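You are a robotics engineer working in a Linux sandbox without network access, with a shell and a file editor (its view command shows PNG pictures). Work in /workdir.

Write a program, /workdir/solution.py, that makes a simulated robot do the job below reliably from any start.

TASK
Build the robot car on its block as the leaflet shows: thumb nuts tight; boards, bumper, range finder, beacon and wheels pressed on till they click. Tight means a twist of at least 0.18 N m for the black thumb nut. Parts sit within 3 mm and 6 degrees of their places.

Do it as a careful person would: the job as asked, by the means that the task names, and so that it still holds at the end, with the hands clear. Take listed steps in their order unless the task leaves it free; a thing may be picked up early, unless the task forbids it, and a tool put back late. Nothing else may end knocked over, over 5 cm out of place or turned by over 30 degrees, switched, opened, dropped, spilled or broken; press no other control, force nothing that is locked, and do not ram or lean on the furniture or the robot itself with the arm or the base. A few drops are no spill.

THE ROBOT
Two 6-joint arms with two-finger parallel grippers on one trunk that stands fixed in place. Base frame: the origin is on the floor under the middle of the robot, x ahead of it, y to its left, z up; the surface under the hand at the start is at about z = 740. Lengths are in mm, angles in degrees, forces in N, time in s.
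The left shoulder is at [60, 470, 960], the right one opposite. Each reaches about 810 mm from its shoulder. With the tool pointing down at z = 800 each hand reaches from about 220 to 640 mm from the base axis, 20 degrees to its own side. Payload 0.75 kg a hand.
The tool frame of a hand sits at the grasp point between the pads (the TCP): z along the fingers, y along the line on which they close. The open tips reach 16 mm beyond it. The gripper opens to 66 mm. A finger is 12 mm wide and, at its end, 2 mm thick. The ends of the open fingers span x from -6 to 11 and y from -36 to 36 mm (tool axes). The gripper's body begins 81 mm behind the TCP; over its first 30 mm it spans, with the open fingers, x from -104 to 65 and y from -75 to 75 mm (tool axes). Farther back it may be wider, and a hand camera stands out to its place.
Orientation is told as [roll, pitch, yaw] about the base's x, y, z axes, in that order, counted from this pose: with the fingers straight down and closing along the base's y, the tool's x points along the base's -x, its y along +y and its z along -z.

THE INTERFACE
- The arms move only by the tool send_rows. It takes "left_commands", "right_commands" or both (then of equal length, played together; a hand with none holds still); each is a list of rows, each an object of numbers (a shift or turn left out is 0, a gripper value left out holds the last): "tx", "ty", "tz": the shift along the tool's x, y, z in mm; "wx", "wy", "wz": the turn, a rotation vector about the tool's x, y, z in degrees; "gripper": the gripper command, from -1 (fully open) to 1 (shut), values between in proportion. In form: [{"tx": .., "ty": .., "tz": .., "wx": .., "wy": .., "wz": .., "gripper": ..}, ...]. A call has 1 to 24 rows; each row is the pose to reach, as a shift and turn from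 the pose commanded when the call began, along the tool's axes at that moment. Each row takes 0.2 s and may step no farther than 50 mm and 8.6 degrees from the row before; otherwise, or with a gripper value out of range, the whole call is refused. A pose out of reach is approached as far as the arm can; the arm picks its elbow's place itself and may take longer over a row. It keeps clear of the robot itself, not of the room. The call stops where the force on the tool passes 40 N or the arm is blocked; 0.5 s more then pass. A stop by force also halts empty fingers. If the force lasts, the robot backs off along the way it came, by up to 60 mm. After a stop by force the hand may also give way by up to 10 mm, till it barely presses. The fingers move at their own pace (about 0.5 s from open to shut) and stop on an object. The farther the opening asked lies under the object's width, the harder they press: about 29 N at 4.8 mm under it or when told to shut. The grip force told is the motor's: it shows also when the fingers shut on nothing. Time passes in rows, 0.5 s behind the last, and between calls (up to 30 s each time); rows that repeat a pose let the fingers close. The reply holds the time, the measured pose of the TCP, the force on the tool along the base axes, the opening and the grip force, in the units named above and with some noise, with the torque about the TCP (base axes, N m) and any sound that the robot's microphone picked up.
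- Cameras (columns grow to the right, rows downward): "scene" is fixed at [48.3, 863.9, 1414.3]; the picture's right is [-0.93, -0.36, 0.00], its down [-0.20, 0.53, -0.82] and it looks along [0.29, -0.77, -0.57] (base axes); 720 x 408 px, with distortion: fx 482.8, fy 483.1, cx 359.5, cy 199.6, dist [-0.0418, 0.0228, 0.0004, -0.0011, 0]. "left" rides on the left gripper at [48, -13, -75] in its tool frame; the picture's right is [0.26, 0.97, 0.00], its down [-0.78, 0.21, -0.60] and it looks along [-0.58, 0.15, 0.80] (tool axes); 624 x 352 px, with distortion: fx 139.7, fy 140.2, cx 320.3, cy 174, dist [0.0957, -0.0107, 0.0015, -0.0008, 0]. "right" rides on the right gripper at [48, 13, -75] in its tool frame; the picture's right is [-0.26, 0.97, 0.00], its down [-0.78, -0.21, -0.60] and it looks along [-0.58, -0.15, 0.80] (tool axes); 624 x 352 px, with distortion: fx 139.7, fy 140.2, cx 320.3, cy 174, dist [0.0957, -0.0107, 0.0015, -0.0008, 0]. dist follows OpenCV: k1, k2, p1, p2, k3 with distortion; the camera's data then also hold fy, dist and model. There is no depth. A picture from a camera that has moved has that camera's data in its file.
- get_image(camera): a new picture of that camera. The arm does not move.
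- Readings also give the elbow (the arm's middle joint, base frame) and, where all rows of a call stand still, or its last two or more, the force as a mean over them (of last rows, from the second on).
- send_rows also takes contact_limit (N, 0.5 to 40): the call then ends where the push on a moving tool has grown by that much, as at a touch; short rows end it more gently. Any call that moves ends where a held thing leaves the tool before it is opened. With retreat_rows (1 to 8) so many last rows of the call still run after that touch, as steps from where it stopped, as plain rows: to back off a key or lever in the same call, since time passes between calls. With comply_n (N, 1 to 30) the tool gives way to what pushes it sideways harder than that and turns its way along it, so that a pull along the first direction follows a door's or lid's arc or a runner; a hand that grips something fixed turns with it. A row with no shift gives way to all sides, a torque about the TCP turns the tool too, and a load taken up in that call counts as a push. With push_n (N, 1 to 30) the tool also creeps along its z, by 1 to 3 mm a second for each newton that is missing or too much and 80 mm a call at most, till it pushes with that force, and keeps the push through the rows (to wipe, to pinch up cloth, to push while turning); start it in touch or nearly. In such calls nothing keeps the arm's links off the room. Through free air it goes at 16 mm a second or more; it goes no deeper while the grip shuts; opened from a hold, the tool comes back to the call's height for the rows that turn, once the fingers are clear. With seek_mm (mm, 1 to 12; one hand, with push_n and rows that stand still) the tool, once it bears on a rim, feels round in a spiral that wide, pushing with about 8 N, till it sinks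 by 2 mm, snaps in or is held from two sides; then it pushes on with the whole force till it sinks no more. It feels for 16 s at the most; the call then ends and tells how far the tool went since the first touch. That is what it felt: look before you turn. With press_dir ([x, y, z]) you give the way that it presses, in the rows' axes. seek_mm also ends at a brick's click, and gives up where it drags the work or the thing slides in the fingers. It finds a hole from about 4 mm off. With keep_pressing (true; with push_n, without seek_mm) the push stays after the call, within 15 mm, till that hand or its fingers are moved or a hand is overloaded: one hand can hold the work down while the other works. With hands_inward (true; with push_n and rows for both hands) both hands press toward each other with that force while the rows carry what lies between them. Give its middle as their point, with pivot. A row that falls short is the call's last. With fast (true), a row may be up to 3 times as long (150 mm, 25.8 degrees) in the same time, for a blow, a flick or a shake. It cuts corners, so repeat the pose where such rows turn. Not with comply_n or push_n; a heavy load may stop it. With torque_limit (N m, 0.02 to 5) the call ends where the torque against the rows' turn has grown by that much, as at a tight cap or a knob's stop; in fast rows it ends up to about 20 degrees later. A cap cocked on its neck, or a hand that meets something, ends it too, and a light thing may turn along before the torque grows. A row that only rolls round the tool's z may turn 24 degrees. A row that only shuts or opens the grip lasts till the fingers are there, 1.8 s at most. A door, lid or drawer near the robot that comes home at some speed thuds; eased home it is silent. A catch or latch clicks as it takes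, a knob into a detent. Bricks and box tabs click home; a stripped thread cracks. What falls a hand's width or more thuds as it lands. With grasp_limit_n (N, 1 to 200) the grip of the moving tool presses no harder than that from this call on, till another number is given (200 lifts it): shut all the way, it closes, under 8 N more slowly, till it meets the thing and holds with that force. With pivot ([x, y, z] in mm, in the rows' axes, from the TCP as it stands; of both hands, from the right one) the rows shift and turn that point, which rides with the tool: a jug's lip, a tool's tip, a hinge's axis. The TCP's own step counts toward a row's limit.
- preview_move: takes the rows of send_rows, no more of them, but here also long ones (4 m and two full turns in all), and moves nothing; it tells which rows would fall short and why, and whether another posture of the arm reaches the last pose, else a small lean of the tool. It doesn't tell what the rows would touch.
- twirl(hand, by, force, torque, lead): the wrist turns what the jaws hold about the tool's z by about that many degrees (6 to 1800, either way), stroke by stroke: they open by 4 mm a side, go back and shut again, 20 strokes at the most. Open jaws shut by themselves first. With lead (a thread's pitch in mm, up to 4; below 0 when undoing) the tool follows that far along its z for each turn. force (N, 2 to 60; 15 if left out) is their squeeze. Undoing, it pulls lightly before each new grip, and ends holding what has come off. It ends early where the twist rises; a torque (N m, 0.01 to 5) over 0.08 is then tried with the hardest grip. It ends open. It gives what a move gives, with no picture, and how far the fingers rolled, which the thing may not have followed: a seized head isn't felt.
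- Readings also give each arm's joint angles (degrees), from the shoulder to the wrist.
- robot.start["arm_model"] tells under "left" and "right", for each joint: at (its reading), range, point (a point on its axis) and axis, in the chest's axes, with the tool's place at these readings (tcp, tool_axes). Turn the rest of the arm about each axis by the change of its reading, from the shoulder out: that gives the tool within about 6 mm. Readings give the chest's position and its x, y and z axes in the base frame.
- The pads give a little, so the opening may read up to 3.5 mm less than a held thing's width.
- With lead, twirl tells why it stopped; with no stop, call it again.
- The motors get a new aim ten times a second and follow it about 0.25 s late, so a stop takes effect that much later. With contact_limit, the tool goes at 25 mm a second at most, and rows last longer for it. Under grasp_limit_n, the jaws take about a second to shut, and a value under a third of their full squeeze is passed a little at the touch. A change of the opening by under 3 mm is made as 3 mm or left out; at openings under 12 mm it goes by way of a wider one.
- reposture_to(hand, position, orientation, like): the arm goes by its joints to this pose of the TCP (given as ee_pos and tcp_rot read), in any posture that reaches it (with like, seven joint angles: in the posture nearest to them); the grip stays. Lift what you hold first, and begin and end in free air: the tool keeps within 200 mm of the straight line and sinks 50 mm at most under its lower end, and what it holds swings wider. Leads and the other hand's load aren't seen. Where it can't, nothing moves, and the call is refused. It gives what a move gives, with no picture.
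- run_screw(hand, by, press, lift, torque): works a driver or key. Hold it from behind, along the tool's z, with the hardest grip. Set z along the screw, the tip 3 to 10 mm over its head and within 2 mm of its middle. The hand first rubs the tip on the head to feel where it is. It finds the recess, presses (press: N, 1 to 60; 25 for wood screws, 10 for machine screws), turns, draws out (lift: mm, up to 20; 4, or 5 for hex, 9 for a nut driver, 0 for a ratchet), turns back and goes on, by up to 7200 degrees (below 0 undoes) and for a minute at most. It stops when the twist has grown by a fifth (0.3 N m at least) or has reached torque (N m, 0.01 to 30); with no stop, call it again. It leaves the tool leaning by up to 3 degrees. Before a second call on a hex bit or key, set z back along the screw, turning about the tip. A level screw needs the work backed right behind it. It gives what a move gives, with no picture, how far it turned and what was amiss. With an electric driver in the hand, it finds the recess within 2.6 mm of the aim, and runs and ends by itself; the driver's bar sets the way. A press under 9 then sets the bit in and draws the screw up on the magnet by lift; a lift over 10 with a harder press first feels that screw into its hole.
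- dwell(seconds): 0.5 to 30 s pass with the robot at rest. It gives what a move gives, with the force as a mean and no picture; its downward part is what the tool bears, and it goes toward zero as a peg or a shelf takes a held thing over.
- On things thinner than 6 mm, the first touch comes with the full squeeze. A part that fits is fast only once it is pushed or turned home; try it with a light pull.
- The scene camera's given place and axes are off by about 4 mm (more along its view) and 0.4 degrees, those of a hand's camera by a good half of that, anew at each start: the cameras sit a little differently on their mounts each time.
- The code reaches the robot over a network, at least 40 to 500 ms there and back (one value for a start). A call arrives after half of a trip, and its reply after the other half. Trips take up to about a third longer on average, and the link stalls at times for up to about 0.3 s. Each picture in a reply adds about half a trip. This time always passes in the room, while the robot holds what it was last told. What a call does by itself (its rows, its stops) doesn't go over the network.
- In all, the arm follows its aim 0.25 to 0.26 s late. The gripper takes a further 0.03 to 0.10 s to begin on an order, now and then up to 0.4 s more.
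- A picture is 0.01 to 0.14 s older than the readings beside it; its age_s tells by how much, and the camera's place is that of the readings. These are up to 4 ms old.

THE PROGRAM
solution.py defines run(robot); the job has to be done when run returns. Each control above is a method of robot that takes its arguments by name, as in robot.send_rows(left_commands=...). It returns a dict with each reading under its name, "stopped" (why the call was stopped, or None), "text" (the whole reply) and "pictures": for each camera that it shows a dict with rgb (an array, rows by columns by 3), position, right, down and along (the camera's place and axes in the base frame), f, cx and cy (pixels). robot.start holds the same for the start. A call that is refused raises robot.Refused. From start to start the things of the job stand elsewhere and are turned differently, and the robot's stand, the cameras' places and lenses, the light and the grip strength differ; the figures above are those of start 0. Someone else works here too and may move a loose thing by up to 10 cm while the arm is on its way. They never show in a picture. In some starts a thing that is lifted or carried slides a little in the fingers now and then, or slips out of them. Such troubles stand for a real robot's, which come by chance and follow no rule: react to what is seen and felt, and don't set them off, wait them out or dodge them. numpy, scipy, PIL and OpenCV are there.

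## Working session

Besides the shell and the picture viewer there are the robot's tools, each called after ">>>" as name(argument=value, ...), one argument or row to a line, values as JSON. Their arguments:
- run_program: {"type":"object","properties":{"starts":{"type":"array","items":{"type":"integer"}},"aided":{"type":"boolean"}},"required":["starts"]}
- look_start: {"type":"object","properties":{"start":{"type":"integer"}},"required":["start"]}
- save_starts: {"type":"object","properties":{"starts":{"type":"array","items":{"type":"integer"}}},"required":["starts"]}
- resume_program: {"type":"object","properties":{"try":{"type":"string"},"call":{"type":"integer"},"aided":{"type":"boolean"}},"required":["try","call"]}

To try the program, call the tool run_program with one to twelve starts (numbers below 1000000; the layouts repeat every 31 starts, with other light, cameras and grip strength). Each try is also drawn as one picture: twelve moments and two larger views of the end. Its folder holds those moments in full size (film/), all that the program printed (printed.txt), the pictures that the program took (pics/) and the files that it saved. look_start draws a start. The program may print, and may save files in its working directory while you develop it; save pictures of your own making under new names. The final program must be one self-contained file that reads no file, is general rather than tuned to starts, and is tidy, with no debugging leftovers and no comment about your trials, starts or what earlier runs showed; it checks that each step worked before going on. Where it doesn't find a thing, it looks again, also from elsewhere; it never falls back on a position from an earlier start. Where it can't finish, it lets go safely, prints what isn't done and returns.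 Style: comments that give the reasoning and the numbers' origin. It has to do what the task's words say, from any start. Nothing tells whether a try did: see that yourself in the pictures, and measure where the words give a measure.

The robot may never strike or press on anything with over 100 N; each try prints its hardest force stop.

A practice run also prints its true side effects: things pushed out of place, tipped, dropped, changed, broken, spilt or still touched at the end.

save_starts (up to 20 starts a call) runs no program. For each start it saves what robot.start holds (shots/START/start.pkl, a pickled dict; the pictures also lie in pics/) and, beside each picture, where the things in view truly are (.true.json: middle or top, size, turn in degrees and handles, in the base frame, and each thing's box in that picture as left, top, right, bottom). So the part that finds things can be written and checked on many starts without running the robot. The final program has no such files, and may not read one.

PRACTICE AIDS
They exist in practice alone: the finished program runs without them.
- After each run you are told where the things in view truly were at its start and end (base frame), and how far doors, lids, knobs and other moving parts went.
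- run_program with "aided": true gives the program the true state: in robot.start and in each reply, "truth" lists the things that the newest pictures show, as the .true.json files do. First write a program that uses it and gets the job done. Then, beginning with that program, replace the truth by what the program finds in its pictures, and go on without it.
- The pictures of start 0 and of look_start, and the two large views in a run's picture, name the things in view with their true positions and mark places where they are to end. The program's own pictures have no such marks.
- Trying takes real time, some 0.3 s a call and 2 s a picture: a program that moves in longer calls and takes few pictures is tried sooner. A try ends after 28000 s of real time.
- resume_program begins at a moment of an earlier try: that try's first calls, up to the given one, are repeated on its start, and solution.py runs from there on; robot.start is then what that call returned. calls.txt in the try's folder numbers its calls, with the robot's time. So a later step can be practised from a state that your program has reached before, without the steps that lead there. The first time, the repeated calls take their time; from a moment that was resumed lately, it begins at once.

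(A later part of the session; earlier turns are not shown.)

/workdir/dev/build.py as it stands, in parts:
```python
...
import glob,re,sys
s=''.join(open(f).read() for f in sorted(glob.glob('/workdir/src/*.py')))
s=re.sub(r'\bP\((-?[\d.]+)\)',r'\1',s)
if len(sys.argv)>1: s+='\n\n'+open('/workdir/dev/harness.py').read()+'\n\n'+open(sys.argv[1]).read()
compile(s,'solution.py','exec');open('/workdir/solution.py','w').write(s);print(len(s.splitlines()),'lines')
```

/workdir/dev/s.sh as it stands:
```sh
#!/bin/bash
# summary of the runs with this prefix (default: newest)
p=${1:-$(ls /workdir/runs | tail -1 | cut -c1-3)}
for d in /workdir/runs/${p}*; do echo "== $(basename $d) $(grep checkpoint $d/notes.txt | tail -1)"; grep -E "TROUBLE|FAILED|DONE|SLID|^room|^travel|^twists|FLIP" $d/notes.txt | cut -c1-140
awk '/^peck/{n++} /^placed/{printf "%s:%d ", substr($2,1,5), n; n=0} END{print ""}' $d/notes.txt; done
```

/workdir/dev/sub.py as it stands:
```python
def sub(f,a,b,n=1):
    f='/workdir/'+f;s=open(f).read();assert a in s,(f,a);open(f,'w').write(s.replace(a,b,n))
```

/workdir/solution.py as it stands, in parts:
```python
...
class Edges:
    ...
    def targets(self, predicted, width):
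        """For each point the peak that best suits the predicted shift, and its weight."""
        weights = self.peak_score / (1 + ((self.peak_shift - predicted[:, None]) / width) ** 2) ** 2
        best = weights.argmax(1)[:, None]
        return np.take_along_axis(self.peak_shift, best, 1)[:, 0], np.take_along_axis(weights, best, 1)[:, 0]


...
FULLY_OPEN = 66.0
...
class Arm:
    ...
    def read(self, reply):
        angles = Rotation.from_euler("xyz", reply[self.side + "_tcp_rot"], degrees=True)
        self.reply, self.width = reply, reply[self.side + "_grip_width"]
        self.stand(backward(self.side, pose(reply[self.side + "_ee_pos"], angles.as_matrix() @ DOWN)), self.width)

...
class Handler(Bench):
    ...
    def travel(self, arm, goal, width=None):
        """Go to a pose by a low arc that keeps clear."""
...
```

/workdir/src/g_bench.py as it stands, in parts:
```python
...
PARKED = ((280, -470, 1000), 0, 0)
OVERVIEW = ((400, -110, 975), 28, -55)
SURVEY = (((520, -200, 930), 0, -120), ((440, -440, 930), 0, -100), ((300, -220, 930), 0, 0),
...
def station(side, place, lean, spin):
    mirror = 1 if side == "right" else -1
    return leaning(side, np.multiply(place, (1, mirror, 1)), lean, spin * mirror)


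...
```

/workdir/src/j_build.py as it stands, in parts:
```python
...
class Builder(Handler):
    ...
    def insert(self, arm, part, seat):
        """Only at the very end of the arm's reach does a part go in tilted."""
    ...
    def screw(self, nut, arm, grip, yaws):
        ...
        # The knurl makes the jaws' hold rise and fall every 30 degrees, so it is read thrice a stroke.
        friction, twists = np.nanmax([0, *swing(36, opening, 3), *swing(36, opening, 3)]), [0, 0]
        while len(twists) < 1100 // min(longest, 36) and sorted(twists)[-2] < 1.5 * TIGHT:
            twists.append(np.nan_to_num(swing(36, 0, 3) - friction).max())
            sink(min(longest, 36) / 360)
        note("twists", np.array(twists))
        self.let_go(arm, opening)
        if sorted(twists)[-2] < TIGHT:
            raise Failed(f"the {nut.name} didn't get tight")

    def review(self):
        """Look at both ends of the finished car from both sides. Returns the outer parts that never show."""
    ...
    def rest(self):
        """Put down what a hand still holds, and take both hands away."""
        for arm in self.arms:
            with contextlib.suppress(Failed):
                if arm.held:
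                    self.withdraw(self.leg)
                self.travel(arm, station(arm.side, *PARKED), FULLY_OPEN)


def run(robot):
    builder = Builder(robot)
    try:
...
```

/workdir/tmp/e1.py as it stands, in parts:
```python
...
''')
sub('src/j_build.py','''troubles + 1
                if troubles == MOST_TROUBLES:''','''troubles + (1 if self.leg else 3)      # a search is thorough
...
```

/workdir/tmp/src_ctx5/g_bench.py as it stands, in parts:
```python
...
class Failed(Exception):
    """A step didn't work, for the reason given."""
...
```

```bash
cd /workdir && dev/s.sh 055; grep -E "^(placed|spokes|press)" runs/055*/notes.txt | cut -c1-110; sed -n 1,30p runs/055*/notes.txt | cut -c1-130
```

```text
== 055_start15 == checkpoint 861 right wheel
SLID deck 0.54 [0.66 0.66] [-0.09  0.13  0.59 -1.28 -0.15  0.02] 21.60
SLID deck 0.54 [0.67 0.67] [-0.12 -0.05  0.46 -1.08  0.07 -0.05] 21.60
SLID deck 0.57 [0.67 0.67] [-0.13  0.06  0.52 -1.05 -0.07 -0.15] 21.60
twists [0.   0.   0.   0.02 0.02 0.18 0.29 0.43]
twists [0.   0.   0.05 0.06 0.03 0.05 0.12 0.09 0.17 0.21 0.42 0.49]
DONE
long:2 short:2 deck:1 front:1 front:0 rear:1 rear:0 batte:4 
placed long spacer 0.27 else 0.34 [-4.92  0.31  5.93] -0.00
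placed short spacer 0.28 else 0.20 [ 5.48 -1.47 -7.86] -0.00
placed deck 0.68 else 0.74 [0.48 1.55 0.9 ] 0.79
placed front nut 0.88 else 0.90 [ 1.28  1.32 -0.7 ] 0.00
placed front nut 0.47 else 0.50 [1.2  0.44 0.89] 0.00
placed rear nut 0.76 else 0.75 [-0.36  2.11  0.42] 0.00
placed rear nut 0.65 else 0.63 [ 2.09  0.86 -1.46] -0.00
press 9 1 None [-6.0, 1.8, 11.8]
press 9 1 None [6.6, -6.4, 13.9]
placed battery 0.58 else 0.65 [ 1.36 -0.17 -1.01] 3.41
press 9 1 None [3.1, 5.1, 16.7]
press 9 0 None [1.4, -0.6, 13.3]
press 13 1 None [7.9, -8.1, 19.7]
spokes [0.25 0.6 ]
press 9 1 None [13.2, 8.0, -0.6]
spokes [0.66 0.21]
press 9 1 None [5.8, -10.7, -2.4]
leg long spacer left 4.45 True lean [24, 24] [ 0.  0. 28.] slant 0 
there? long spacer 0.53 else 0.71 0.53 0.04 0.00
  #246 see 0.50/62 block 0.42 tool [0.3 1.0 0.7 0.4 0.1 -0.0] part [0.8 -0.5 -0.0 -0.0 0.0 0.1]
  #248 see 0.50/77 block 0.41 tool [0.0 0.3 -0.1 0.0 0.0 -0.1] part [0.3 -0.0 -0.1 0.0 0.0 -0.1]
gripping long spacer [0.41 0.   0.08]
width 14.00 15.60
  #253 see 0.48/76 block 0.34 tool [0.2 0.1 0.3 0.1 0.0 -0.1] part [-0.6 0.2 0.2 0.0 0.3 -0.0]
  #255 see 0.44/54 chass 0.40 tool [1.3 0.8 -0.3 -0.1 0.1 0.2] part [-0.0 0.0 -0.0 -0.0 0.0 -0.0]
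  #257 see 0.45/53 bumpe 0.39 tool [0.1 0.2 0.0 -0.0 0.0 0.1] part [-0.0 0.0 0.0 -0.0 0.0 -0.0]
peck [0 0 0] [ 3.55 -2.9  59.74]
peck [0 0 0] [-0.75  0.12 47.73]
lowered 3.31
  #266 see 0.29/41 bumpe 0.27 tool [0.8 0.5 0.4 -0.0 0.1 0.1] part [0.1 0.3 -0.0 -0.0 0.0 0.1]
placed long spacer 0.27 else 0.34 [-4.92  0.31  5.93] -0.00
== checkpoint 266 long spacer
leg short spacer left 6.01 True lean [30, 30] [0.  0.  7.5] slant 0 
there? short spacer 0.57 else 0.68 0.53 0.07 0.00
  #268 see 0.50/44 block 0.54 tool [-0.1 -0.2 0.1 -0.0 0.0 0.1] part [-0.0 0.1 -0.0 -0.0 0.0 0.2]
  #270 see 0.60/54 chass 0.28 tool [-0.0 -0.0 0.0 -0.0 0.0 0.0] part [-0.0 0.4 -0.0 0.0 0.0 0.1]
gripping short spacer [-0.17 -0.1  -0.63]
width 14.40 15.60
  #277 see 0.58/45 block 0.53 tool [-0.0 0.0 0.0 -0.0 0.0 0.1] part [-0.8 0.1 0.6 -0.0 0.0 -0.0]
  #279 see 0.43/51 motor 0.17 tool [0.4 0.6 0.2 -0.1 0.0 0.1] part [0.0 -0.0 -0.1 0.0 0.1 0.0]
  #281 see 0.49/52 motor 0.18 tool [-0.2 0.2 0.4 0.0 0.0 0.1] part [-0.0 -0.0 -0.0 0.0 0.1 0.0]
peck [0 0 0] [ 0.74 -3.43 31.07]
peck [0 0 0] [ 0.5   0.79 19.69]
lowered 0.60
  #290 see 0.20/37 cell  0.16 tool [-0.0 0.4 0.4 -0.0 0.0 0.2] part [-0.1 -0.7 0.0 0.0 -0.0 -0.1]
placed short spacer 0.28 else 0.20 [ 5.48 -1.47 -7.86] -0.00
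== checkpoint 290 short spacer
```

```bash
cd /workdir && cat src/a_geometry.py | sed -n 1,125p; sed -n '1,/^def chassis_model/p' src/b_models.py | sed 's/P(\([-0-9.]*\))/\1/g'; sed -n '/^def leaflet_model/,$p' src/b_models.py | sed 's/P(\([-0-9.]*\))/\1/g'
```

```text
import contextlib
import copy
import functools
import itertools

import cv2
import numpy as np
from scipy.linalg import block_diag
from scipy.spatial import ConvexHull
from scipy.spatial.transform import Rotation

# ----------------------------------------------------------------------------------------------
# Poses: 4 x 4 matrices, mm and degrees.
# ----------------------------------------------------------------------------------------------

X, Y, Z = np.eye(3)


def turn(vector):
    """The rotation matrix of a rotation vector in degrees."""
    return cv2.Rodrigues(np.radians(np.array(vector, float)))[0]


def turn_of(R):
    """The rotation vector of a rotation matrix, in degrees."""
    return Rotation.from_matrix(R[:3, :3]).as_rotvec(degrees=True)


def pose(position=(0, 0, 0), R=np.eye(3)):
    T = np.eye(4)
    T[:3, :3], T[:3, 3] = R, position
    return T


def flat(x, y, z, yaw=0.0):
    """A level pose."""
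    return pose((x, y, z), turn(Z * yaw))


def inverse(T):
    return pose(-T[:3, :3].T @ T[:3, 3], T[:3, :3].T)


def apply(T, points):
    return np.asarray(points, float) @ T[:3, :3].T + T[:3, 3]


def step(six):
    """The pose of a shift and a rotation vector."""
    return pose(six[:3], turn(six[3:]))


def step_of(T):
    return np.r_[T[:3, 3], turn_of(T)]


def adjoint(T):
    """Turns a small six-step in the frame T into the same motion in the frame that T is given in."""
    R = T[:3, :3]
    return np.block([[R, np.radians(np.cross(T[:3, 3], R.T).T)], [np.zeros((3, 3)), R]])


def shifted(T, shift):
    """T, moved along the axes of the frame that it is given in."""
    return pose(T[:3, 3] + shift, T[:3, :3])


def grid(*ranges):
    """All combinations of these values, as rows."""
    return np.array(list(itertools.product(*ranges)), float)


def evenly(most, pitch):
    return np.arange(-most, most + 0.01, pitch)


def heading(vector):
    return np.degrees(np.arctan2(vector[1], vector[0]))


def wrap(angle, period=360.0):
    return (angle + period / 2) % period - period / 2


def norm(vector):
    return float(np.linalg.norm(vector))


class Solid:
    """A convex solid of one colour: its corners, and its faces as normal . x <= offset."""

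    def __init__(self, corners, colour):
        self.corners = np.array(corners, float)
        planes = np.unique(ConvexHull(self.corners).equations.round(5), axis=0)
        self.normals, self.offsets = planes[:, :3], -planes[:, 3]
        self.colour = np.array(colour, np.float32)


def box(xs, ys, zs, colour):
    return Solid(list(itertools.product(xs, ys, zs)), colour)


def prism(outline, ends, colour, axis=2):
    """An outline (in the two other coordinates) drawn out along an axis."""
    return Solid([np.insert(np.array(p, float), axis, e) for e in ends for p in outline], colour)


def circle(centre, radius, sides=16):
    a = (np.arange(sides) + 0.5) * 2 * np.pi / sides
    return np.array(centre) + np.c_[np.cos(a), np.sin(a)] * radius * 2 / (1 + np.cos(np.pi / sides))


def rod(centre, radius, ends, colour, axis=2, sides=16):
    return prism(circle(centre, radius, sides), ends, colour, axis)


def turned(profile, colour, axis=2, sides=16):
    """A body of revolution from (radius, height) pairs."""
    return Solid([np.insert(p, axis, h) for r, h in profile for p in circle((0, 0), r, sides)], colour)


def rounded(xs, ys, radius):
    """The outline of a rectangle with round corners."""
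    return [(x - sx * radius * (1 - np.cos(a)), y - sy * radius * (1 - np.sin(a)))
            for x, sx in zip(xs, (-1, 1)) for y, sy in zip(ys, (-1, 1))


# ----------------------------------------------------------------------------------------------
# The kit. Sizes are measured from close pictures of the parts; colours are as they appear beside
# the table's top when that is balanced to TABLE. Each part is drawn as it sits in the car, whose
# frame has x toward the rear, y across and z up from the chassis; the origin is under its middle.
# ----------------------------------------------------------------------------------------------

TABLE, WALL, PAPER, WOOD = (150, 168, 176), (185, 183, 175), (235, 233, 222), (195, 160, 110)
BLUE, BLACK, DARK = (62, 118, 195), (52, 52, 52), (42, 42, 42)
YELLOW, RIM, BRASS, ORANGE, AMBER = (222, 190, 28), (135, 110, 18), (147, 127, 68), (226, 112, 48), (215, 138, 45)
WHITE, LIGHT, GREY, STEEL = (225, 225, 220), (195, 195, 193), (146, 146, 148), (155, 150, 140)
RED, GREEN, PURPLE, CREAM = (165, 48, 48), (52, 76, 62), (96, 66, 106), (195, 186, 155)
SIDES = (-1, 1)


def mirrored(half):
    return half + [(x, -y) for x, y in half]


def bay(front, rear, side, leg, heights):
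    """Four corner guides, 2 mm thick, round the space front..rear by -side..side."""
    return [wall for x, out in ((front, -1), (rear, 1)) for s in SIDES for wall in (
        box((x, x + 2 * out), (s * (side + 2), s * (side - leg)), heights, BLACK),
        box((x + 2 * out, x - leg * out), (s * side, s * (side + 2)), heights, BLACK))]


def chassis_model():
def leaflet_model():
    """An A3 card, from the middle of its lower edge; it leans back by 30 degrees."""
    return [prism([(0, 0), (2, 0), (150.5, 257), (148.5, 257)], (-210, 210), PAPER, 1)]


def finger_model(s):
    """In the tool's axes, from the inner face of its tip; s is its side. The wedge comes first."""
    tip, waist, root, grey = 16, -32.4, -55.2, (62, 62, 62)
    back, front, thick = -2.5, 7.8, 0.6
    back_waist, front_waist, inner_waist, outer_waist = -20, 17.1, 4.9, 23.5
    back_root, inner_root, outer_root = -28, 7.2, 26.9
    at_waist = [(x, s * y, waist) for x in (back_waist, front_waist) for y in (inner_waist, outer_waist)]
    knuckle = circle((16.7, -49.4), 9.6, 12)
    return [Solid([(x, s * y, tip) for x in (back, front) for y in (0, thick)] + at_waist, grey),
            Solid(at_waist + [(x, s * y, root) for x in (back_root, 15) for y in (inner_root, outer_root)], grey),
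            prism(knuckle, (s * inner_root, s * outer_root), grey, 1),
            box((-19.5, 18), (s * 7.7, s * 27.2), (-82, root), grey)]
```

```bash
cd /workdir && sed -n '1,/^def fit/p' src/c_vision.py; sed -n '/^def snap/,$p' src/c_vision.py; sed -n '1,/^class Evidence/p' src/d_search.py; sed -n '/^def oddness/,$p' src/d_search.py
```

```text
# ----------------------------------------------------------------------------------------------
# Seeing: draw the models as the camera should see them, and move them till the edges agree.
# ----------------------------------------------------------------------------------------------

FOCAL, WIDTH, HEIGHT = 160.0, 640, 368      # the undistorted picture; it covers the whole lens
CENTRE = np.array([WIDTH - 1, HEIGHT - 1]) / 2
HALF_PROFILE = 3.0                          # px to each side of an edge: twice the worst blur
PROFILE_STEP = 0.5
EDGE_NOISE = 1.0                            # px; generous, as neighbouring points err together


class View:
    """One picture of a hand camera, undistorted and balanced, with the node of its camera."""

    def __init__(self, picture, camera, balance=(1, 1, 1), blur=1.1):
        lens = np.array([[picture["f"], 0, picture["cx"] - 0.3], [0, picture["fy"], picture["cy"] - 0.3], [0, 0, 1]])
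        ideal = np.array([[FOCAL, 0, CENTRE[0]], [0, FOCAL, CENTRE[1]], [0, 0, 1]])
        u, v = cv2.initUndistortRectifyMap(lens, np.array(picture["dist"], float), None, ideal,
                                           (WIDTH, HEIGHT), cv2.CV_32FC1)
        rgb = np.asarray(picture["rgb"], np.float32)
        self.image = cv2.remap(rgb, u, v, cv2.INTER_CUBIC, borderMode=cv2.BORDER_REPLICATE)
        self.image *= np.float32(balance)
        self.usable = (u > 1) & (v > 1) & (u < rgb.shape[1] - 2) & (v < rgb.shape[0] - 2)
        self.camera, self.blur = camera, blur

    def pixels(self, points):
        p = apply(inverse(self.camera.world()), points)
        return CENTRE + FOCAL * p[..., :2] / np.maximum(p[..., 2:], 1e-3)

    def on_level(self, pixels, z):
        """Where the rays through these pixels meet the level z."""
        T, n = self.camera.world(), (np.asarray(pixels, float) - CENTRE) / FOCAL
        rays = n @ T[:3, :2].T + T[:3, 2]
        return T[:3, 3] + rays * (z - T[2, 3]) / np.minimum(rays[..., 2:], -1e-3)

    def window(self, nodes, margin):
        """The part of the picture (left, top, right, bottom) that these nodes cover."""
        eye = inverse(self.camera.world())
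        spans = [extent(apply(eye @ n.world(), n.corners)) for n in nodes]
        spans = np.array([s for s in spans if s is not None]).reshape(-1, 4)
        if not len(spans):
            return 0, 0, 0, 0
        low = np.clip(spans[:, :2].min(0) - margin, 0, (WIDTH, HEIGHT))
        high = np.clip(spans[:, 2:].max(0) + margin, 0, (WIDTH, HEIGHT))
        return (*low.astype(int), *np.ceil(high).astype(int))


def extent(corners):
    """The pixel box of a convex set of points in the camera's frame; None if it is out of view."""
    near = 3.0
    ahead = corners[:, 2] > near
    if not ahead.any():
        return None
    if not ahead.all():
        a, b = corners[ahead][:, None], corners[~ahead][None]
        cut = a + (b - a) * ((near - a[..., 2:]) / (b[..., 2:] - a[..., 2:]))
        corners = np.vstack([corners[ahead], cut.reshape(-1, 3)])
    p = CENTRE + FOCAL * corners[:, :2] / corners[:, 2:]
    low, high = p.min(0), p.max(0)
    if high[0] < 0 or high[1] < 0 or low[0] > WIDTH or low[1] > HEIGHT:
        return None
    return low[0], low[1], high[0], high[1]


def draw(view, nodes, window=(0, 0, WIDTH, HEIGHT), fine=2):
    """Render nodes: colour, 1 / depth and the number of the solid, at fine x fine per pixel.

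    Along a ray, 1 / depth of a plane is linear in the pixel. A convex solid is hit where the last
    face that the ray enters is nearer than the first that it leaves.
    """
    left, top, right, bottom = window
    xs = ((left - 0.5 + (np.arange((right - left) * fine) + 0.5) / fine - CENTRE[0]) / FOCAL).astype(np.float32)
    ys = ((top - 0.5 + (np.arange((bottom - top) * fine) + 0.5) / fine - CENTRE[1]) / FOCAL).astype(np.float32)
    nearness = np.zeros((len(ys), len(xs)), np.float32)
    face = np.zeros(nearness.shape, np.int32)
    colours, solid_of, owners = [np.float32([WALL])], [[-1]], []
    count, eye = 1, inverse(view.camera.world())
    for node in nodes:
        W = node.world()
        M = eye @ W
        for solid in node.solids:
            owners.append((node, solid))
            span = extent(apply(M, solid.corners))
            if span is None:
                continue
            u0, v0, u1, v1 = (int(min(max((s - o + 0.5) * fine + pad, 0), n)) for s, o, pad, n in
                              zip(span, (left, top) * 2, (-1, -1, 2, 2), (len(xs), len(ys)) * 2))
            normals = solid.normals @ M[:3, :3].T
            offsets = solid.offsets + normals @ M[:3, 3]
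            front = offsets < 0
            if u1 <= u0 or v1 <= v0 or not front.any():
                continue
            k = (normals / np.where(np.abs(offsets) < 1e-6, 1e-6, offsets)[:, None]).astype(np.float32)
            across = k[:, :1] * xs[u0:u1]
            down = k[:, 1:2] * ys[v0:v1] + k[:, 2:]
            entering = across[front][:, None, :] + down[front][:, :, None]
            enter = entering.min(0)
            leave = (across[~front][:, None, :] + down[~front][:, :, None]).max(0)
            hit = enter > np.maximum(leave, nearness[v0:v1, u0:u1], out=leave)
            shade = 0.72 + 0.28 * (solid.normals[front] @ W[2, :3])     # the light comes from above
            first = np.full(enter.shape, count, np.int32)
            for i in range(1, len(entering)):
                np.copyto(first, count + i, where=entering[i] == enter)
            np.copyto(nearness[v0:v1, u0:u1], enter, where=hit)
            np.copyto(face[v0:v1, u0:u1], first, where=hit)
            colours.append(np.float32(shade[:, None] * solid.colour))
            solid_of.append([len(owners) - 1] * len(shade))
            count += len(shade)
    return np.vstack(colours).take(face, 0), nearness, np.concatenate(solid_of).take(face), owners


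def soften(colour, fine, blur):
    small = cv2.resize(colour, None, fx=1 / fine, fy=1 / fine, interpolation=cv2.INTER_AREA)
    return cv2.GaussianBlur(small, (0, 0), blur, borderType=cv2.BORDER_REPLICATE)


def profiles(image, pixels, normals, half):
    """The colours on short lines across edges, each averaged over 2 px along its edge."""
    line = np.arange(-half, half + 0.01, PROFILE_STEP)
    at = pixels[:, None] + normals[:, None] * line[:, None]
    along = (normals[:, ::-1] * (1, -1))[:, None]
    return sum(cv2.remap(image, np.float32(at + side * along), None, cv2.INTER_LINEAR,
                         borderMode=cv2.BORDER_REPLICATE) for side in (-0.8, 0, 0.8)) / 3


class Edges:
    """Points on the drawn edges of the wanted nodes, and how well the picture matches each of
    them at every shift across the edge, up to reach pixels."""

    def __init__(self, view, nodes, wanted, reach):
        self.view, self.count = view, 0
        left, top, right, bottom = window = view.window(wanted, HALF_PROFILE + 3)
        if right - left < 8 or bottom - top < 8:
            return
        colour, nearness, number, owners = draw(view, nodes, window)
        drawn = soften(colour, 2, view.blur)
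        rank = np.array([nodes.index(n) for n, _ in owners] + [-1])
        is_wanted = np.array([n in wanted for n, _ in owners] + [False])

        # An edge belongs to the nearer solid; where two touch, to the node that is listed later.
        grey = colour @ np.float32([1.0, 1.3, 0.7])
        found = []
        for dv, du in ((0, 1), (1, 0)):
            v, u = np.nonzero(np.abs(grey[dv:, du:] - grey[:len(grey) - dv, :grey.shape[1] - du]) > 12)
            a, b = number[v, u], number[v + dv, u + du]
            second = nearness[v + dv, u + du] > nearness[v, u] * (1 + 0.02 * np.sign(rank[a] - rank[b]))
            own = np.where(second, b, a)
            near = np.where(second, nearness[v + dv, u + du], nearness[v, u])
            found.append(np.c_[(u + du / 2) / 2 - 0.25, (v + dv / 2) / 2 - 0.25, near, own][is_wanted[own]])
        found = np.vstack(found)

        # Keep the clearest straight piece of edge in each cell of 3 px.
        gx, gy = (cv2.Sobel(drawn, cv2.CV_32F, *d, scale=1 / 8) for d in ((1, 0), (0, 1)))
        u, v = np.round(found[:, :2]).astype(int).T
        xx, xy, yy = (cv2.blur((p * q) @ np.ones(3, np.float32), (3, 3))[v, u]
                      for p, q in ((gx, gx), (gx, gy), (gy, gy)))
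        clear = np.hypot(xx - yy, 2 * xy)
        usable = cv2.erode(view.usable.astype(np.uint8), np.ones((7, 7)))[v + top, u + left] > 0
        keep = np.nonzero(usable & (clear > 0.6 * (xx + yy)) & (clear > 25))[0]
        keep = keep[np.argsort(-clear[keep])]
        keep = keep[np.unique(u[keep] // 3 * 1000 + v[keep] // 3, return_index=True)[1]]
        if not len(keep):
            return
        angle = 0.5 * np.arctan2(2 * xy, xx - yy)[keep]
        self.normals, local = np.c_[np.cos(angle), np.sin(angle)], found[keep, :2]
        self.pixels, self.count = local + (left, top), len(keep)
        self.solids = [owners[int(i)][1] for i in found[keep, 3]]
        self.nodes, self.owner = nodes, rank[found[keep, 3].astype(int)]
        rays = np.c_[(self.pixels - CENTRE) / FOCAL, np.ones(len(keep))]
        depth, T = 1 / found[keep, 2:3], view.camera.world()
        self.points = apply(T, rays * depth)
        # How many pixels a point's picture moves across its edge per mm, along the room's axes.
        self.slopes = np.c_[self.normals, -(self.normals * rays[:, :2]).sum(1)] * FOCAL / depth @ T[:3, :3].T

        # Correlation ignores light and shade; contrast and hue have to be of the right kind, too.
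        model = profiles(drawn, local, self.normals, HALF_PROFILE)
        seen = profiles(view.image, self.pixels, self.normals, HALF_PROFILE + reach)
        seen = np.lib.stride_tricks.sliding_window_view(seen, model.shape[1], 1)
        model_mean, seen_mean = model.mean(1), seen.mean(3)
        model, seen = model - model_mean[:, None], seen - seen_mean[..., None]
        model_size = np.sqrt((model ** 2).sum((1, 2)))[:, None] + 1e-3
        seen_size = np.sqrt(np.einsum("nscl,nscl->ns", seen, seen)) + 1e-3
        self.correlation = np.einsum("nlc,nscl->ns", model, seen) / model_size / seen_size
        tint = np.log((seen_mean + 12).clip(1) / (model_mean[:, None] + 12))
        light = tint.mean(2)
        shade = np.clip(np.median(light), -0.7, 0.2)                  # the hand shades what is near it
        self.score = (np.clip((self.correlation - 0.5) / 0.5, 0, 1) ** 2
                      * np.exp(-0.5 * ((np.log(seen_size / model_size) - light) / 0.9) ** 2
                               - 0.5 * ((light - shade) / 0.7) ** 2 - 0.5 * tint.var(2) / 0.2 ** 2))
        self.strength = np.minimum(model_size[:, 0] / (model_mean.mean(1) + 12), 2.0)
        self.shifts = np.arange(-reach, reach + 0.01, PROFILE_STEP)

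        # The three best peaks of each point, placed between the samples by a parabola.
        before, mid, after = self.correlation[:, :-2], self.correlation[:, 1:-1], self.correlation[:, 2:]
        height = np.where((mid >= before) & (mid > after), self.score[:, 1:-1], 0)
        place = self.shifts[1:-1] + PROFILE_STEP * 0.5 * (after - before) / np.maximum(2 * mid - before - after, 1e-6)
        best = np.argsort(-height, 1)[:, :3]
        self.peak_shift = np.take_along_axis(place, best, 1).clip(-reach, reach)
        self.peak_score = np.take_along_axis(height, best, 1)

    def jacobian(self, free):
        """Pixels across each edge per mm and degree of the free nodes' own six steps."""
        J = np.zeros((self.count, 6 * len(free)))
        for i, node in enumerate(free):
            moves = np.array([node in n.chain() for n in self.nodes], float)[self.owner]
            moves -= node in self.view.camera.chain()
            W = node.world()
            slopes, arms = self.slopes @ W[:3, :3], apply(inverse(W), self.points)
            J[:, 6 * i:6 * i + 6] = np.c_[slopes, np.cross(arms, slopes) * np.pi / 180] * moves[:, None]
        return J

    def of(self, node):
        return self.owner == self.nodes.index(node)

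    def targets(self, predicted, width):
        """For each point the peak that best suits the predicted shift, and its weight."""
        weights = self.peak_score / (1 + ((self.peak_shift - predicted[:, None]) / width) ** 2) ** 2
        best = weights.argmax(1)[:, None]
        return np.take_along_axis(self.peak_shift, best, 1)[:, 0], np.take_along_axis(weights, best, 1)[:, 0]


def fit(views, nodes, free, wanted, reaches=(6, 3)):
def snap(view, nodes, wanted, node, steps, reach, odds=1.0):
    """Try the node at each of these six-steps from where it is and move it to the best one."""
    edges = Edges(view, nodes, wanted, reach)
    if not edges.count:
        return
    some = np.arange(0, edges.count, 1 + edges.count // 400)
    shifts = steps @ edges.jacobian([node])[some].T
    index = np.round((shifts + reach) / PROFILE_STEP).astype(int).clip(-1, len(edges.shifts))
    total = np.pad(edges.score, ((0, 0), (0, 1)))[some, index].mean(1) * odds
    node.T = node.T @ step(steps[total.argmax()])


def rather(view, nodes, node, other):
    """Compare pixel by pixel, for details too small to have edges: above 0 if the picture is more
    like the node as it is, below 0 if it is more like the node at the other pose."""
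    left, top, right, bottom = window = view.window([node], 8)
    drawn = []
    for node.T in (other, node.T):
        drawn.append(soften(draw(view, nodes, window)[0], 2, view.blur).sum(2))
    seen, mean, change = view.image[top:bottom, left:right].sum(2), (drawn[0] + drawn[1]) / 2, drawn[1] - drawn[0]
    light = cv2.GaussianBlur(seen, (0, 0), 4) / cv2.GaussianBlur(mean, (0, 0), 4)
    return float(((seen / light - mean) * change).sum())


# ----------------------------------------------------------------------------------------------
# Searching: where would a model explain colours in the pictures that nothing known explains?
# ----------------------------------------------------------------------------------------------

TABLE_TOP = 740.0
MAP_CORNER, MAP_SIZE = (100, -700), (850, 1400)      # the table and a little more
FARTHEST = 420.0        # mm from a camera; beyond it a small part covers too few pixels
ANY_COLOUR = 0.65       # the cost of a wrong colour on a part, which has print, shine and blurred detail


def tones(colour):
    """Brightness and two hues on a log scale, so that shade changes only the first."""
    c = np.log(np.maximum(colour, 0) + np.float32(12))
    return np.stack([(c[..., 0] + c[..., 1] + c[..., 2]) / 3, c[..., 0] - c[..., 1], c[..., 2] - c[..., 1]], -1)


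def unlike(seen, model):
    """From 0 for the same tone toward 1. Strong hues vary more, and dark ones are noisier."""
    hue = 0.022 + 0.25 * np.maximum(np.hypot(model[..., 1], model[..., 2]) - 0.14, 0) + 1.5 * np.exp(-model[..., 0])
    d = seen - model
    far = ((d[..., 0] / 0.25) ** 2 + (d[..., 1] ** 2 + d[..., 2] ** 2) / hue ** 2) ** 2
    return far / (far + 50)


def surface(solids, count):
    """About count points spread evenly over the outside: places, normals, colours, area of each."""
    triangles, normals, colours = [], [], []
    for solid in solids:
        hull = ConvexHull(solid.corners)
        triangles.append(solid.corners[hull.simplices])
        normals.append(hull.equations[:, :3])
        colours += [solid.colour] * len(hull.simplices)
    triangles, normals, colours = np.vstack(triangles), np.vstack(normals), np.array(colours)
    areas = np.linalg.norm(np.cross(*(triangles[:, 1:] - triangles[:, :1]).swapaxes(0, 1)), axis=1) / 2
    n = np.arange(4 * count) + 0.5
    which = np.searchsorted(np.cumsum(areas), n / len(n) * areas.sum())
    a, b = np.sqrt(n * 0.7548777 % 1), n * 0.5698403 % 1              # a low-discrepancy sequence
    points = np.einsum("nk,nkd->nd", np.c_[1 - a, a * (1 - b), a * b], triangles[which])
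    outside = np.nonzero(distance(solids, points + 0.02 * normals[which]) > 0)[0]
    keep = outside[np.linspace(0, len(outside) - 1, min(count, len(outside))).astype(int)]
    return points[keep], normals[which[keep]], colours[which[keep]], areas.sum() * len(outside) / len(n) / len(keep)


def distance(solids, points):
    """How far each point is outside the solids at least; below 0 inside."""
    beyond = np.vstack([s.normals for s in solids]) @ points.T - np.concatenate([s.offsets for s in solids])[:, None]
    return np.maximum.reduceat(beyond, np.cumsum([0] + [len(s.offsets) for s in solids[:-1]])).min(0)


class Evidence:
def oddness(evidence, points):
    """How unexplained each point looks on the whole, over the pictures that show it."""
    total, weight = np.zeros((2, len(points)))
    for e in evidence:
        p = apply(inverse(e.view.camera.T), points)
        index, shows = e.pixels(p)
        away = np.linalg.norm(p, axis=1)
        w = shows * (away < FARTHEST) / away ** 2
        total, weight = total + w * e.unexplained.take(index), weight + w
    return total / (weight + 1e-9)


def scores(evidence, skin, poses, shifts):
    """For each pose and shift of a thing, how much better it explains its pixels (-1 to 1)."""
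    points, normals, colours, area = skin
    palette, colour_of = np.unique(colours, axis=0, return_inverse=True)
    total, weight = np.zeros((2, len(poses), len(shifts)), np.float32)
    for e in evidence:
        eye = inverse(e.view.camera.T)
        moved = np.float32(shifts @ eye[:3, :3].T)
        centres = moved + apply(eye @ poses[0], points.mean(0))
        away = np.linalg.norm(centres, axis=1)
        near = np.nonzero((away < FARTHEST) & (centres[:, 2] > 0.2 * away))[0]
        if not len(near):
            continue
        toward = np.float32(-centres[near] / away[near, None] ** 3 * area * FOCAL ** 2)
        gains = e.gains(palette)
        for k, T in enumerate(poses):
            up = normals @ T[2, :3] > -0.5
            M = eye @ T
            index, shows = e.pixels(moved[near, None] + np.float32(apply(M, points[up])))
            w = np.maximum(toward @ np.float32(M[:3, :3] @ normals[up].T), 0) * shows
            total[k, near] += (w * gains.take(index + colour_of.ravel()[up] * WIDTH * HEIGHT)).sum(1)
            weight[k, near] += w.sum(1)
    return total / (weight + area * len(points) * 0.03)      # a glimpse of a corner counts for little


def lattice(xs, ys, pitch):
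    return grid(np.arange(xs[0], xs[1] + 0.1, pitch), np.arange(ys[0], ys[1] + 0.1, pitch), [0])


def relief(nodes):
    """How high things rise over the table, as a map with cells of 1 mm."""
    heights = np.zeros(MAP_SIZE, np.uint8)
    for corners in sorted((apply(n.world(), s.corners) for n in nodes for s in n.solids), key=lambda c: c[:, 2].max()):
        outline = cv2.convexHull(np.stack(on_map(corners)[::-1], 1))
        cv2.fillConvexPoly(heights, outline, int(np.clip(corners[:, 2].max() - TABLE_TOP, 0, 255)))
    return heights


def on_map(points):
    return tuple(np.int32(points[..., k] - MAP_CORNER[k]).clip(0, MAP_SIZE[k] - 1) for k in (0, 1))


def search(evidence, skin, rests, yaws, shifts):
    """The best of these resting poses, turns and shifts, then of finer steps round it."""
    points = apply(rests[0], skin[0])
    middle = points.mean(0)
    shifts = shifts[oddness(evidence, shifts + middle) > 0.4]
    if not len(shifts):
        return -1.0, None
    # A thing has table round it; a patch of something large and unknown has not.
    ring = np.c_[circle(middle[:2], np.linalg.norm(points - middle, axis=1).max() + 10, 12), np.full(12, TABLE_TOP)]
    crowded = oddness(evidence, (shifts[:, None] + ring).reshape(-1, 3)).reshape(-1, 12).mean(1)
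    poses = [flat(0, 0, 0, yaw) @ rest for rest in rests for yaw in yaws]
    for _ in range(2):
        table = scores(evidence, skin, [shifted(T, shifts[0]) for T in poses], shifts - shifts[0]) - 0.3 * crowded
        k, n = np.unravel_index(table.argmax(), table.shape)
        best, score, crowded = shifted(poses[k], shifts[n]), float(table[k, n]), np.ravel(crowded)[n % np.size(crowded)]
        poses = [flat(0, 0, 0, yaw) @ poses[k] for yaw in ((-9, -6, -3, 0, 3, 6, 9) if len(yaws) > 1 else (0,))]
        shifts = shifts[n] + lattice((-6, 6), (-6, 6), 1.5)
    return score, best


class Sieve:
    """Finds a thing in any attitude: it keeps the poses that explain their pixels best, scatters new
    ones round them, and so on, ever more closely."""

    def __init__(self, evidence, node):
        points, normals, colours, _ = surface(node.solids, 160)
        palette, colour_of = np.unique(colours, axis=0, return_inverse=True)
        self.points, self.normals = np.float32(points - node.middle), np.float32(normals)
        self.ring = np.float32(np.c_[circle((0, 0), node.radius + 10, 12), np.zeros(12)])
        self.evidence, self.gains = evidence, [e.gains(palette) for e in evidence]
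        self.middle, self.radius, self.page = node.middle, node.radius, colour_of.ravel() * WIDTH * HEIGHT
        self.random = np.random.default_rng(0)

    def worth(self, turns, places):
        """About 0.4 to 0.8 for the right pose. A thing shows a quarter of its surface on average."""
        total, weight = np.zeros((2, len(places)))
        for e, gains in zip(self.evidence, self.gains):
            eye = inverse(e.view.camera.T)
            centres = np.float32(apply(eye, places))
            away = np.linalg.norm(centres, axis=1)
            near = np.nonzero((away < FARTHEST) & (centres[:, 2] > 0.2 * away))[0]
            R, centres, away = np.float32(eye[:3, :3] @ turns[near]).swapaxes(1, 2), centres[near, None], away[near]
            (index, shows), (ring, ring_shows) = e.pixels(self.points @ R + centres), e.pixels(self.ring + centres)
            facing = np.maximum(-((self.normals @ R) @ centres.swapaxes(1, 2))[..., 0] / away[:, None], 0)
            gain = 4 * (facing * shows * gains.take(index + self.page)).mean(1)
            total[near] += (gain - (ring_shows * e.unexplained.take(ring)).mean(1) / 2) / away ** 2
            weight[near] += e.view.usable.take(index).mean(1) / away ** 2
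        return total / (weight + 1 / FARTHEST ** 2)

    def refine(self, turns, places, spreads, count):
        """Returns the best pose's worth and that pose. Spreads are in mm, and thrice that in degrees."""
        for spread in (*spreads, 0):
            worth = self.worth(turns, places)
            best = np.argsort(-worth)[np.arange(count) % min(count // 30, len(worth))]
            noise = self.random.normal(0, spread, (count, 6)) * (np.arange(count) >= count // 30)[:, None]
            turns = Rotation.from_rotvec(3 * noise[:, 3:], degrees=True).as_matrix() @ turns[best]
            places = places[best] + noise[:, :3]
        return worth.max(), pose(places[0], turns[0]) @ pose(-self.middle)

    def leads(self, cells):
        """The best poses in up to eight different spots among these cells, the best first."""
        turns, leads = Rotation.from_quat(self.random.normal(size=(12000, 4))).as_matrix(), []
        places = self.random.choice(cells, len(turns))
        worth = self.worth(turns, places)
        while len(leads) < 8 and worth.max() > 0:
            near = np.linalg.norm(places - places[worth.argmax()], axis=1) < 25
            leads.append(self.refine(turns[near], places[near], (5, 4, 3, 2, 1.5), 1200))
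            worth[near | (np.linalg.norm(places - apply(leads[-1][1], self.middle), axis=1) < self.radius)] = 0
        return [T for _, T in sorted(leads, key=lambda lead: -lead[0])]

    def near(self, place, turns):
        """The best pose near this place and one of these turns, after its worth."""
        return self.refine(np.array(turns), np.tile(place, (len(turns), 1)), (3, 2, 1.5, 1), 270 + 30 * len(turns))
```

```bash
cd /workdir && python - <<'E'
import sys,re;sys.path.insert(0,'dev')
from sub import sub
sub('src/j_build.py','''                self.travel(arm, station(arm.side, *PARKED), FULLY_OPEN)
''','''                self.travel(arm, station(arm.side, *PARKED), FULLY_OPEN)
        for arm in self.arms:
            with contextlib.suppress(Failed):
                self.travel(arm, station(arm.side, *AT_EASE))
''')
sub('src/j_build.py','''and take both hands away."""''','''and take both hands away from the car, first aside and then up."""''')
sub('src/g_bench.py','''OVERVIEW = (''','''AT_EASE = ((300, -230, 1030), 0, 0)
OVERVIEW = (''')
sub('src/j_build.py','''            raise Failed(f"the {nut.name} didn't get tight")
''','''            raise Failed(f"the {nut.name} didn't get tight")
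        print(f"The {nut.name} took a twist of {sorted(twists)[-2]:.2f} N m.")
''')
E
cat > dev/final.py <<'E'
"""python dev/final.py: src/* without the dev lines -> solution.py, with checks for unused names and long lines."""
import ast,glob,re,collections
s=''.join(open(f).read() for f in sorted(glob.glob('/workdir/src/*.py')))
s=re.sub(r'\bP\((-?[\d.]+)\)',r'\1',s)
lines=s.split('\n');drop=set()
for n in ast.walk(ast.parse(s)):
    if isinstance(n,ast.Expr):
        v=n.value.body if isinstance(n.value,ast.IfExp) else n.value
        if isinstance(v,ast.Call) and getattr(v.func,'id','') in('note','debug','checkpoint'): drop|=set(range(n.lineno-1,n.end_lineno))
for k,l in enumerate(lines):
    if l.endswith('# dev'):
        drop.add(k)
        if l.lstrip().startswith('def '): drop.add(k-1)
s='\n'.join(l for k,l in enumerate(lines) if k not in drop)
tree=ast.parse(s);open('/workdir/solution.py','w').write(s);print(len(s.splitlines()),'lines')
for k,l in enumerate(s.split('\n'),1):
    if len(l)>120: print('long',k,len(l),l.strip()[:60])
loads=collections.Counter(n.id for n in ast.walk(tree) if isinstance(n,ast.Name) and isinstance(n.ctx,ast.Load))
attrs=collections.Counter(n.attr for n in ast.walk(tree) if isinstance(n,ast.Attribute) and isinstance(n.ctx,ast.Load))
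for n in ast.walk(tree):
    if isinstance(n,(ast.FunctionDef,ast.ClassDef)) and not loads[n.name]+attrs[n.name] and n.name not in('run','__init__'): print('unused def',n.name)
    if isinstance(n,ast.Attribute) and isinstance(n.ctx,ast.Store) and not attrs[n.attr]: print('unused attr',n.attr)
    if isinstance(n,ast.FunctionDef):
        used={m.id for m in ast.walk(n) if isinstance(m,ast.Name) and isinstance(m.ctx,ast.Load)}
        names={m.id for m in ast.walk(n) if isinstance(m,ast.Name) and isinstance(m.ctx,ast.Store)}|{a.arg for a in n.args.args}
        for x in names-used-{'_','self'}: print('unused in',n.name,x)
for n in tree.body:
    if isinstance(n,ast.Assign):
        for m in ast.walk(n.targets[0]):
            if isinstance(m,ast.Name) and not loads[m.id]: print('unused global',m.id)
import builtins
known={m.id for m in ast.walk(tree) if isinstance(m,ast.Name) and isinstance(m.ctx,ast.Store)}|{a.arg for a in ast.walk(tree) if isinstance(a,ast.arg)}|{n.name for n in ast.walk(tree) if isinstance(n,(ast.FunctionDef,ast.ClassDef,ast.ExceptHandler))}|{(a.asname or a.name) for a in ast.walk(tree) if isinstance(a,ast.alias)}|set(dir(builtins))
print('undefined',set(loads)-known)
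E
python dev/final.py; python dev/build.py tmp/full.py
```

```text
2601 linesTraceback (most recent call last):
  File "/workdir/dev/final.py", line 15, in <module>
    tree=ast.parse(s);open('/workdir/solution.py','w').write(s);print(len(s.splitlines()),'lines')
    return compile(source, filename, mode, flags,
                   _feature_version=feature_version, optimize=optimize)
  File "<unknown>", line 2085
    else:
    ^^^^
IndentationError: expected an indented block after 'if' statement on line 2084
```

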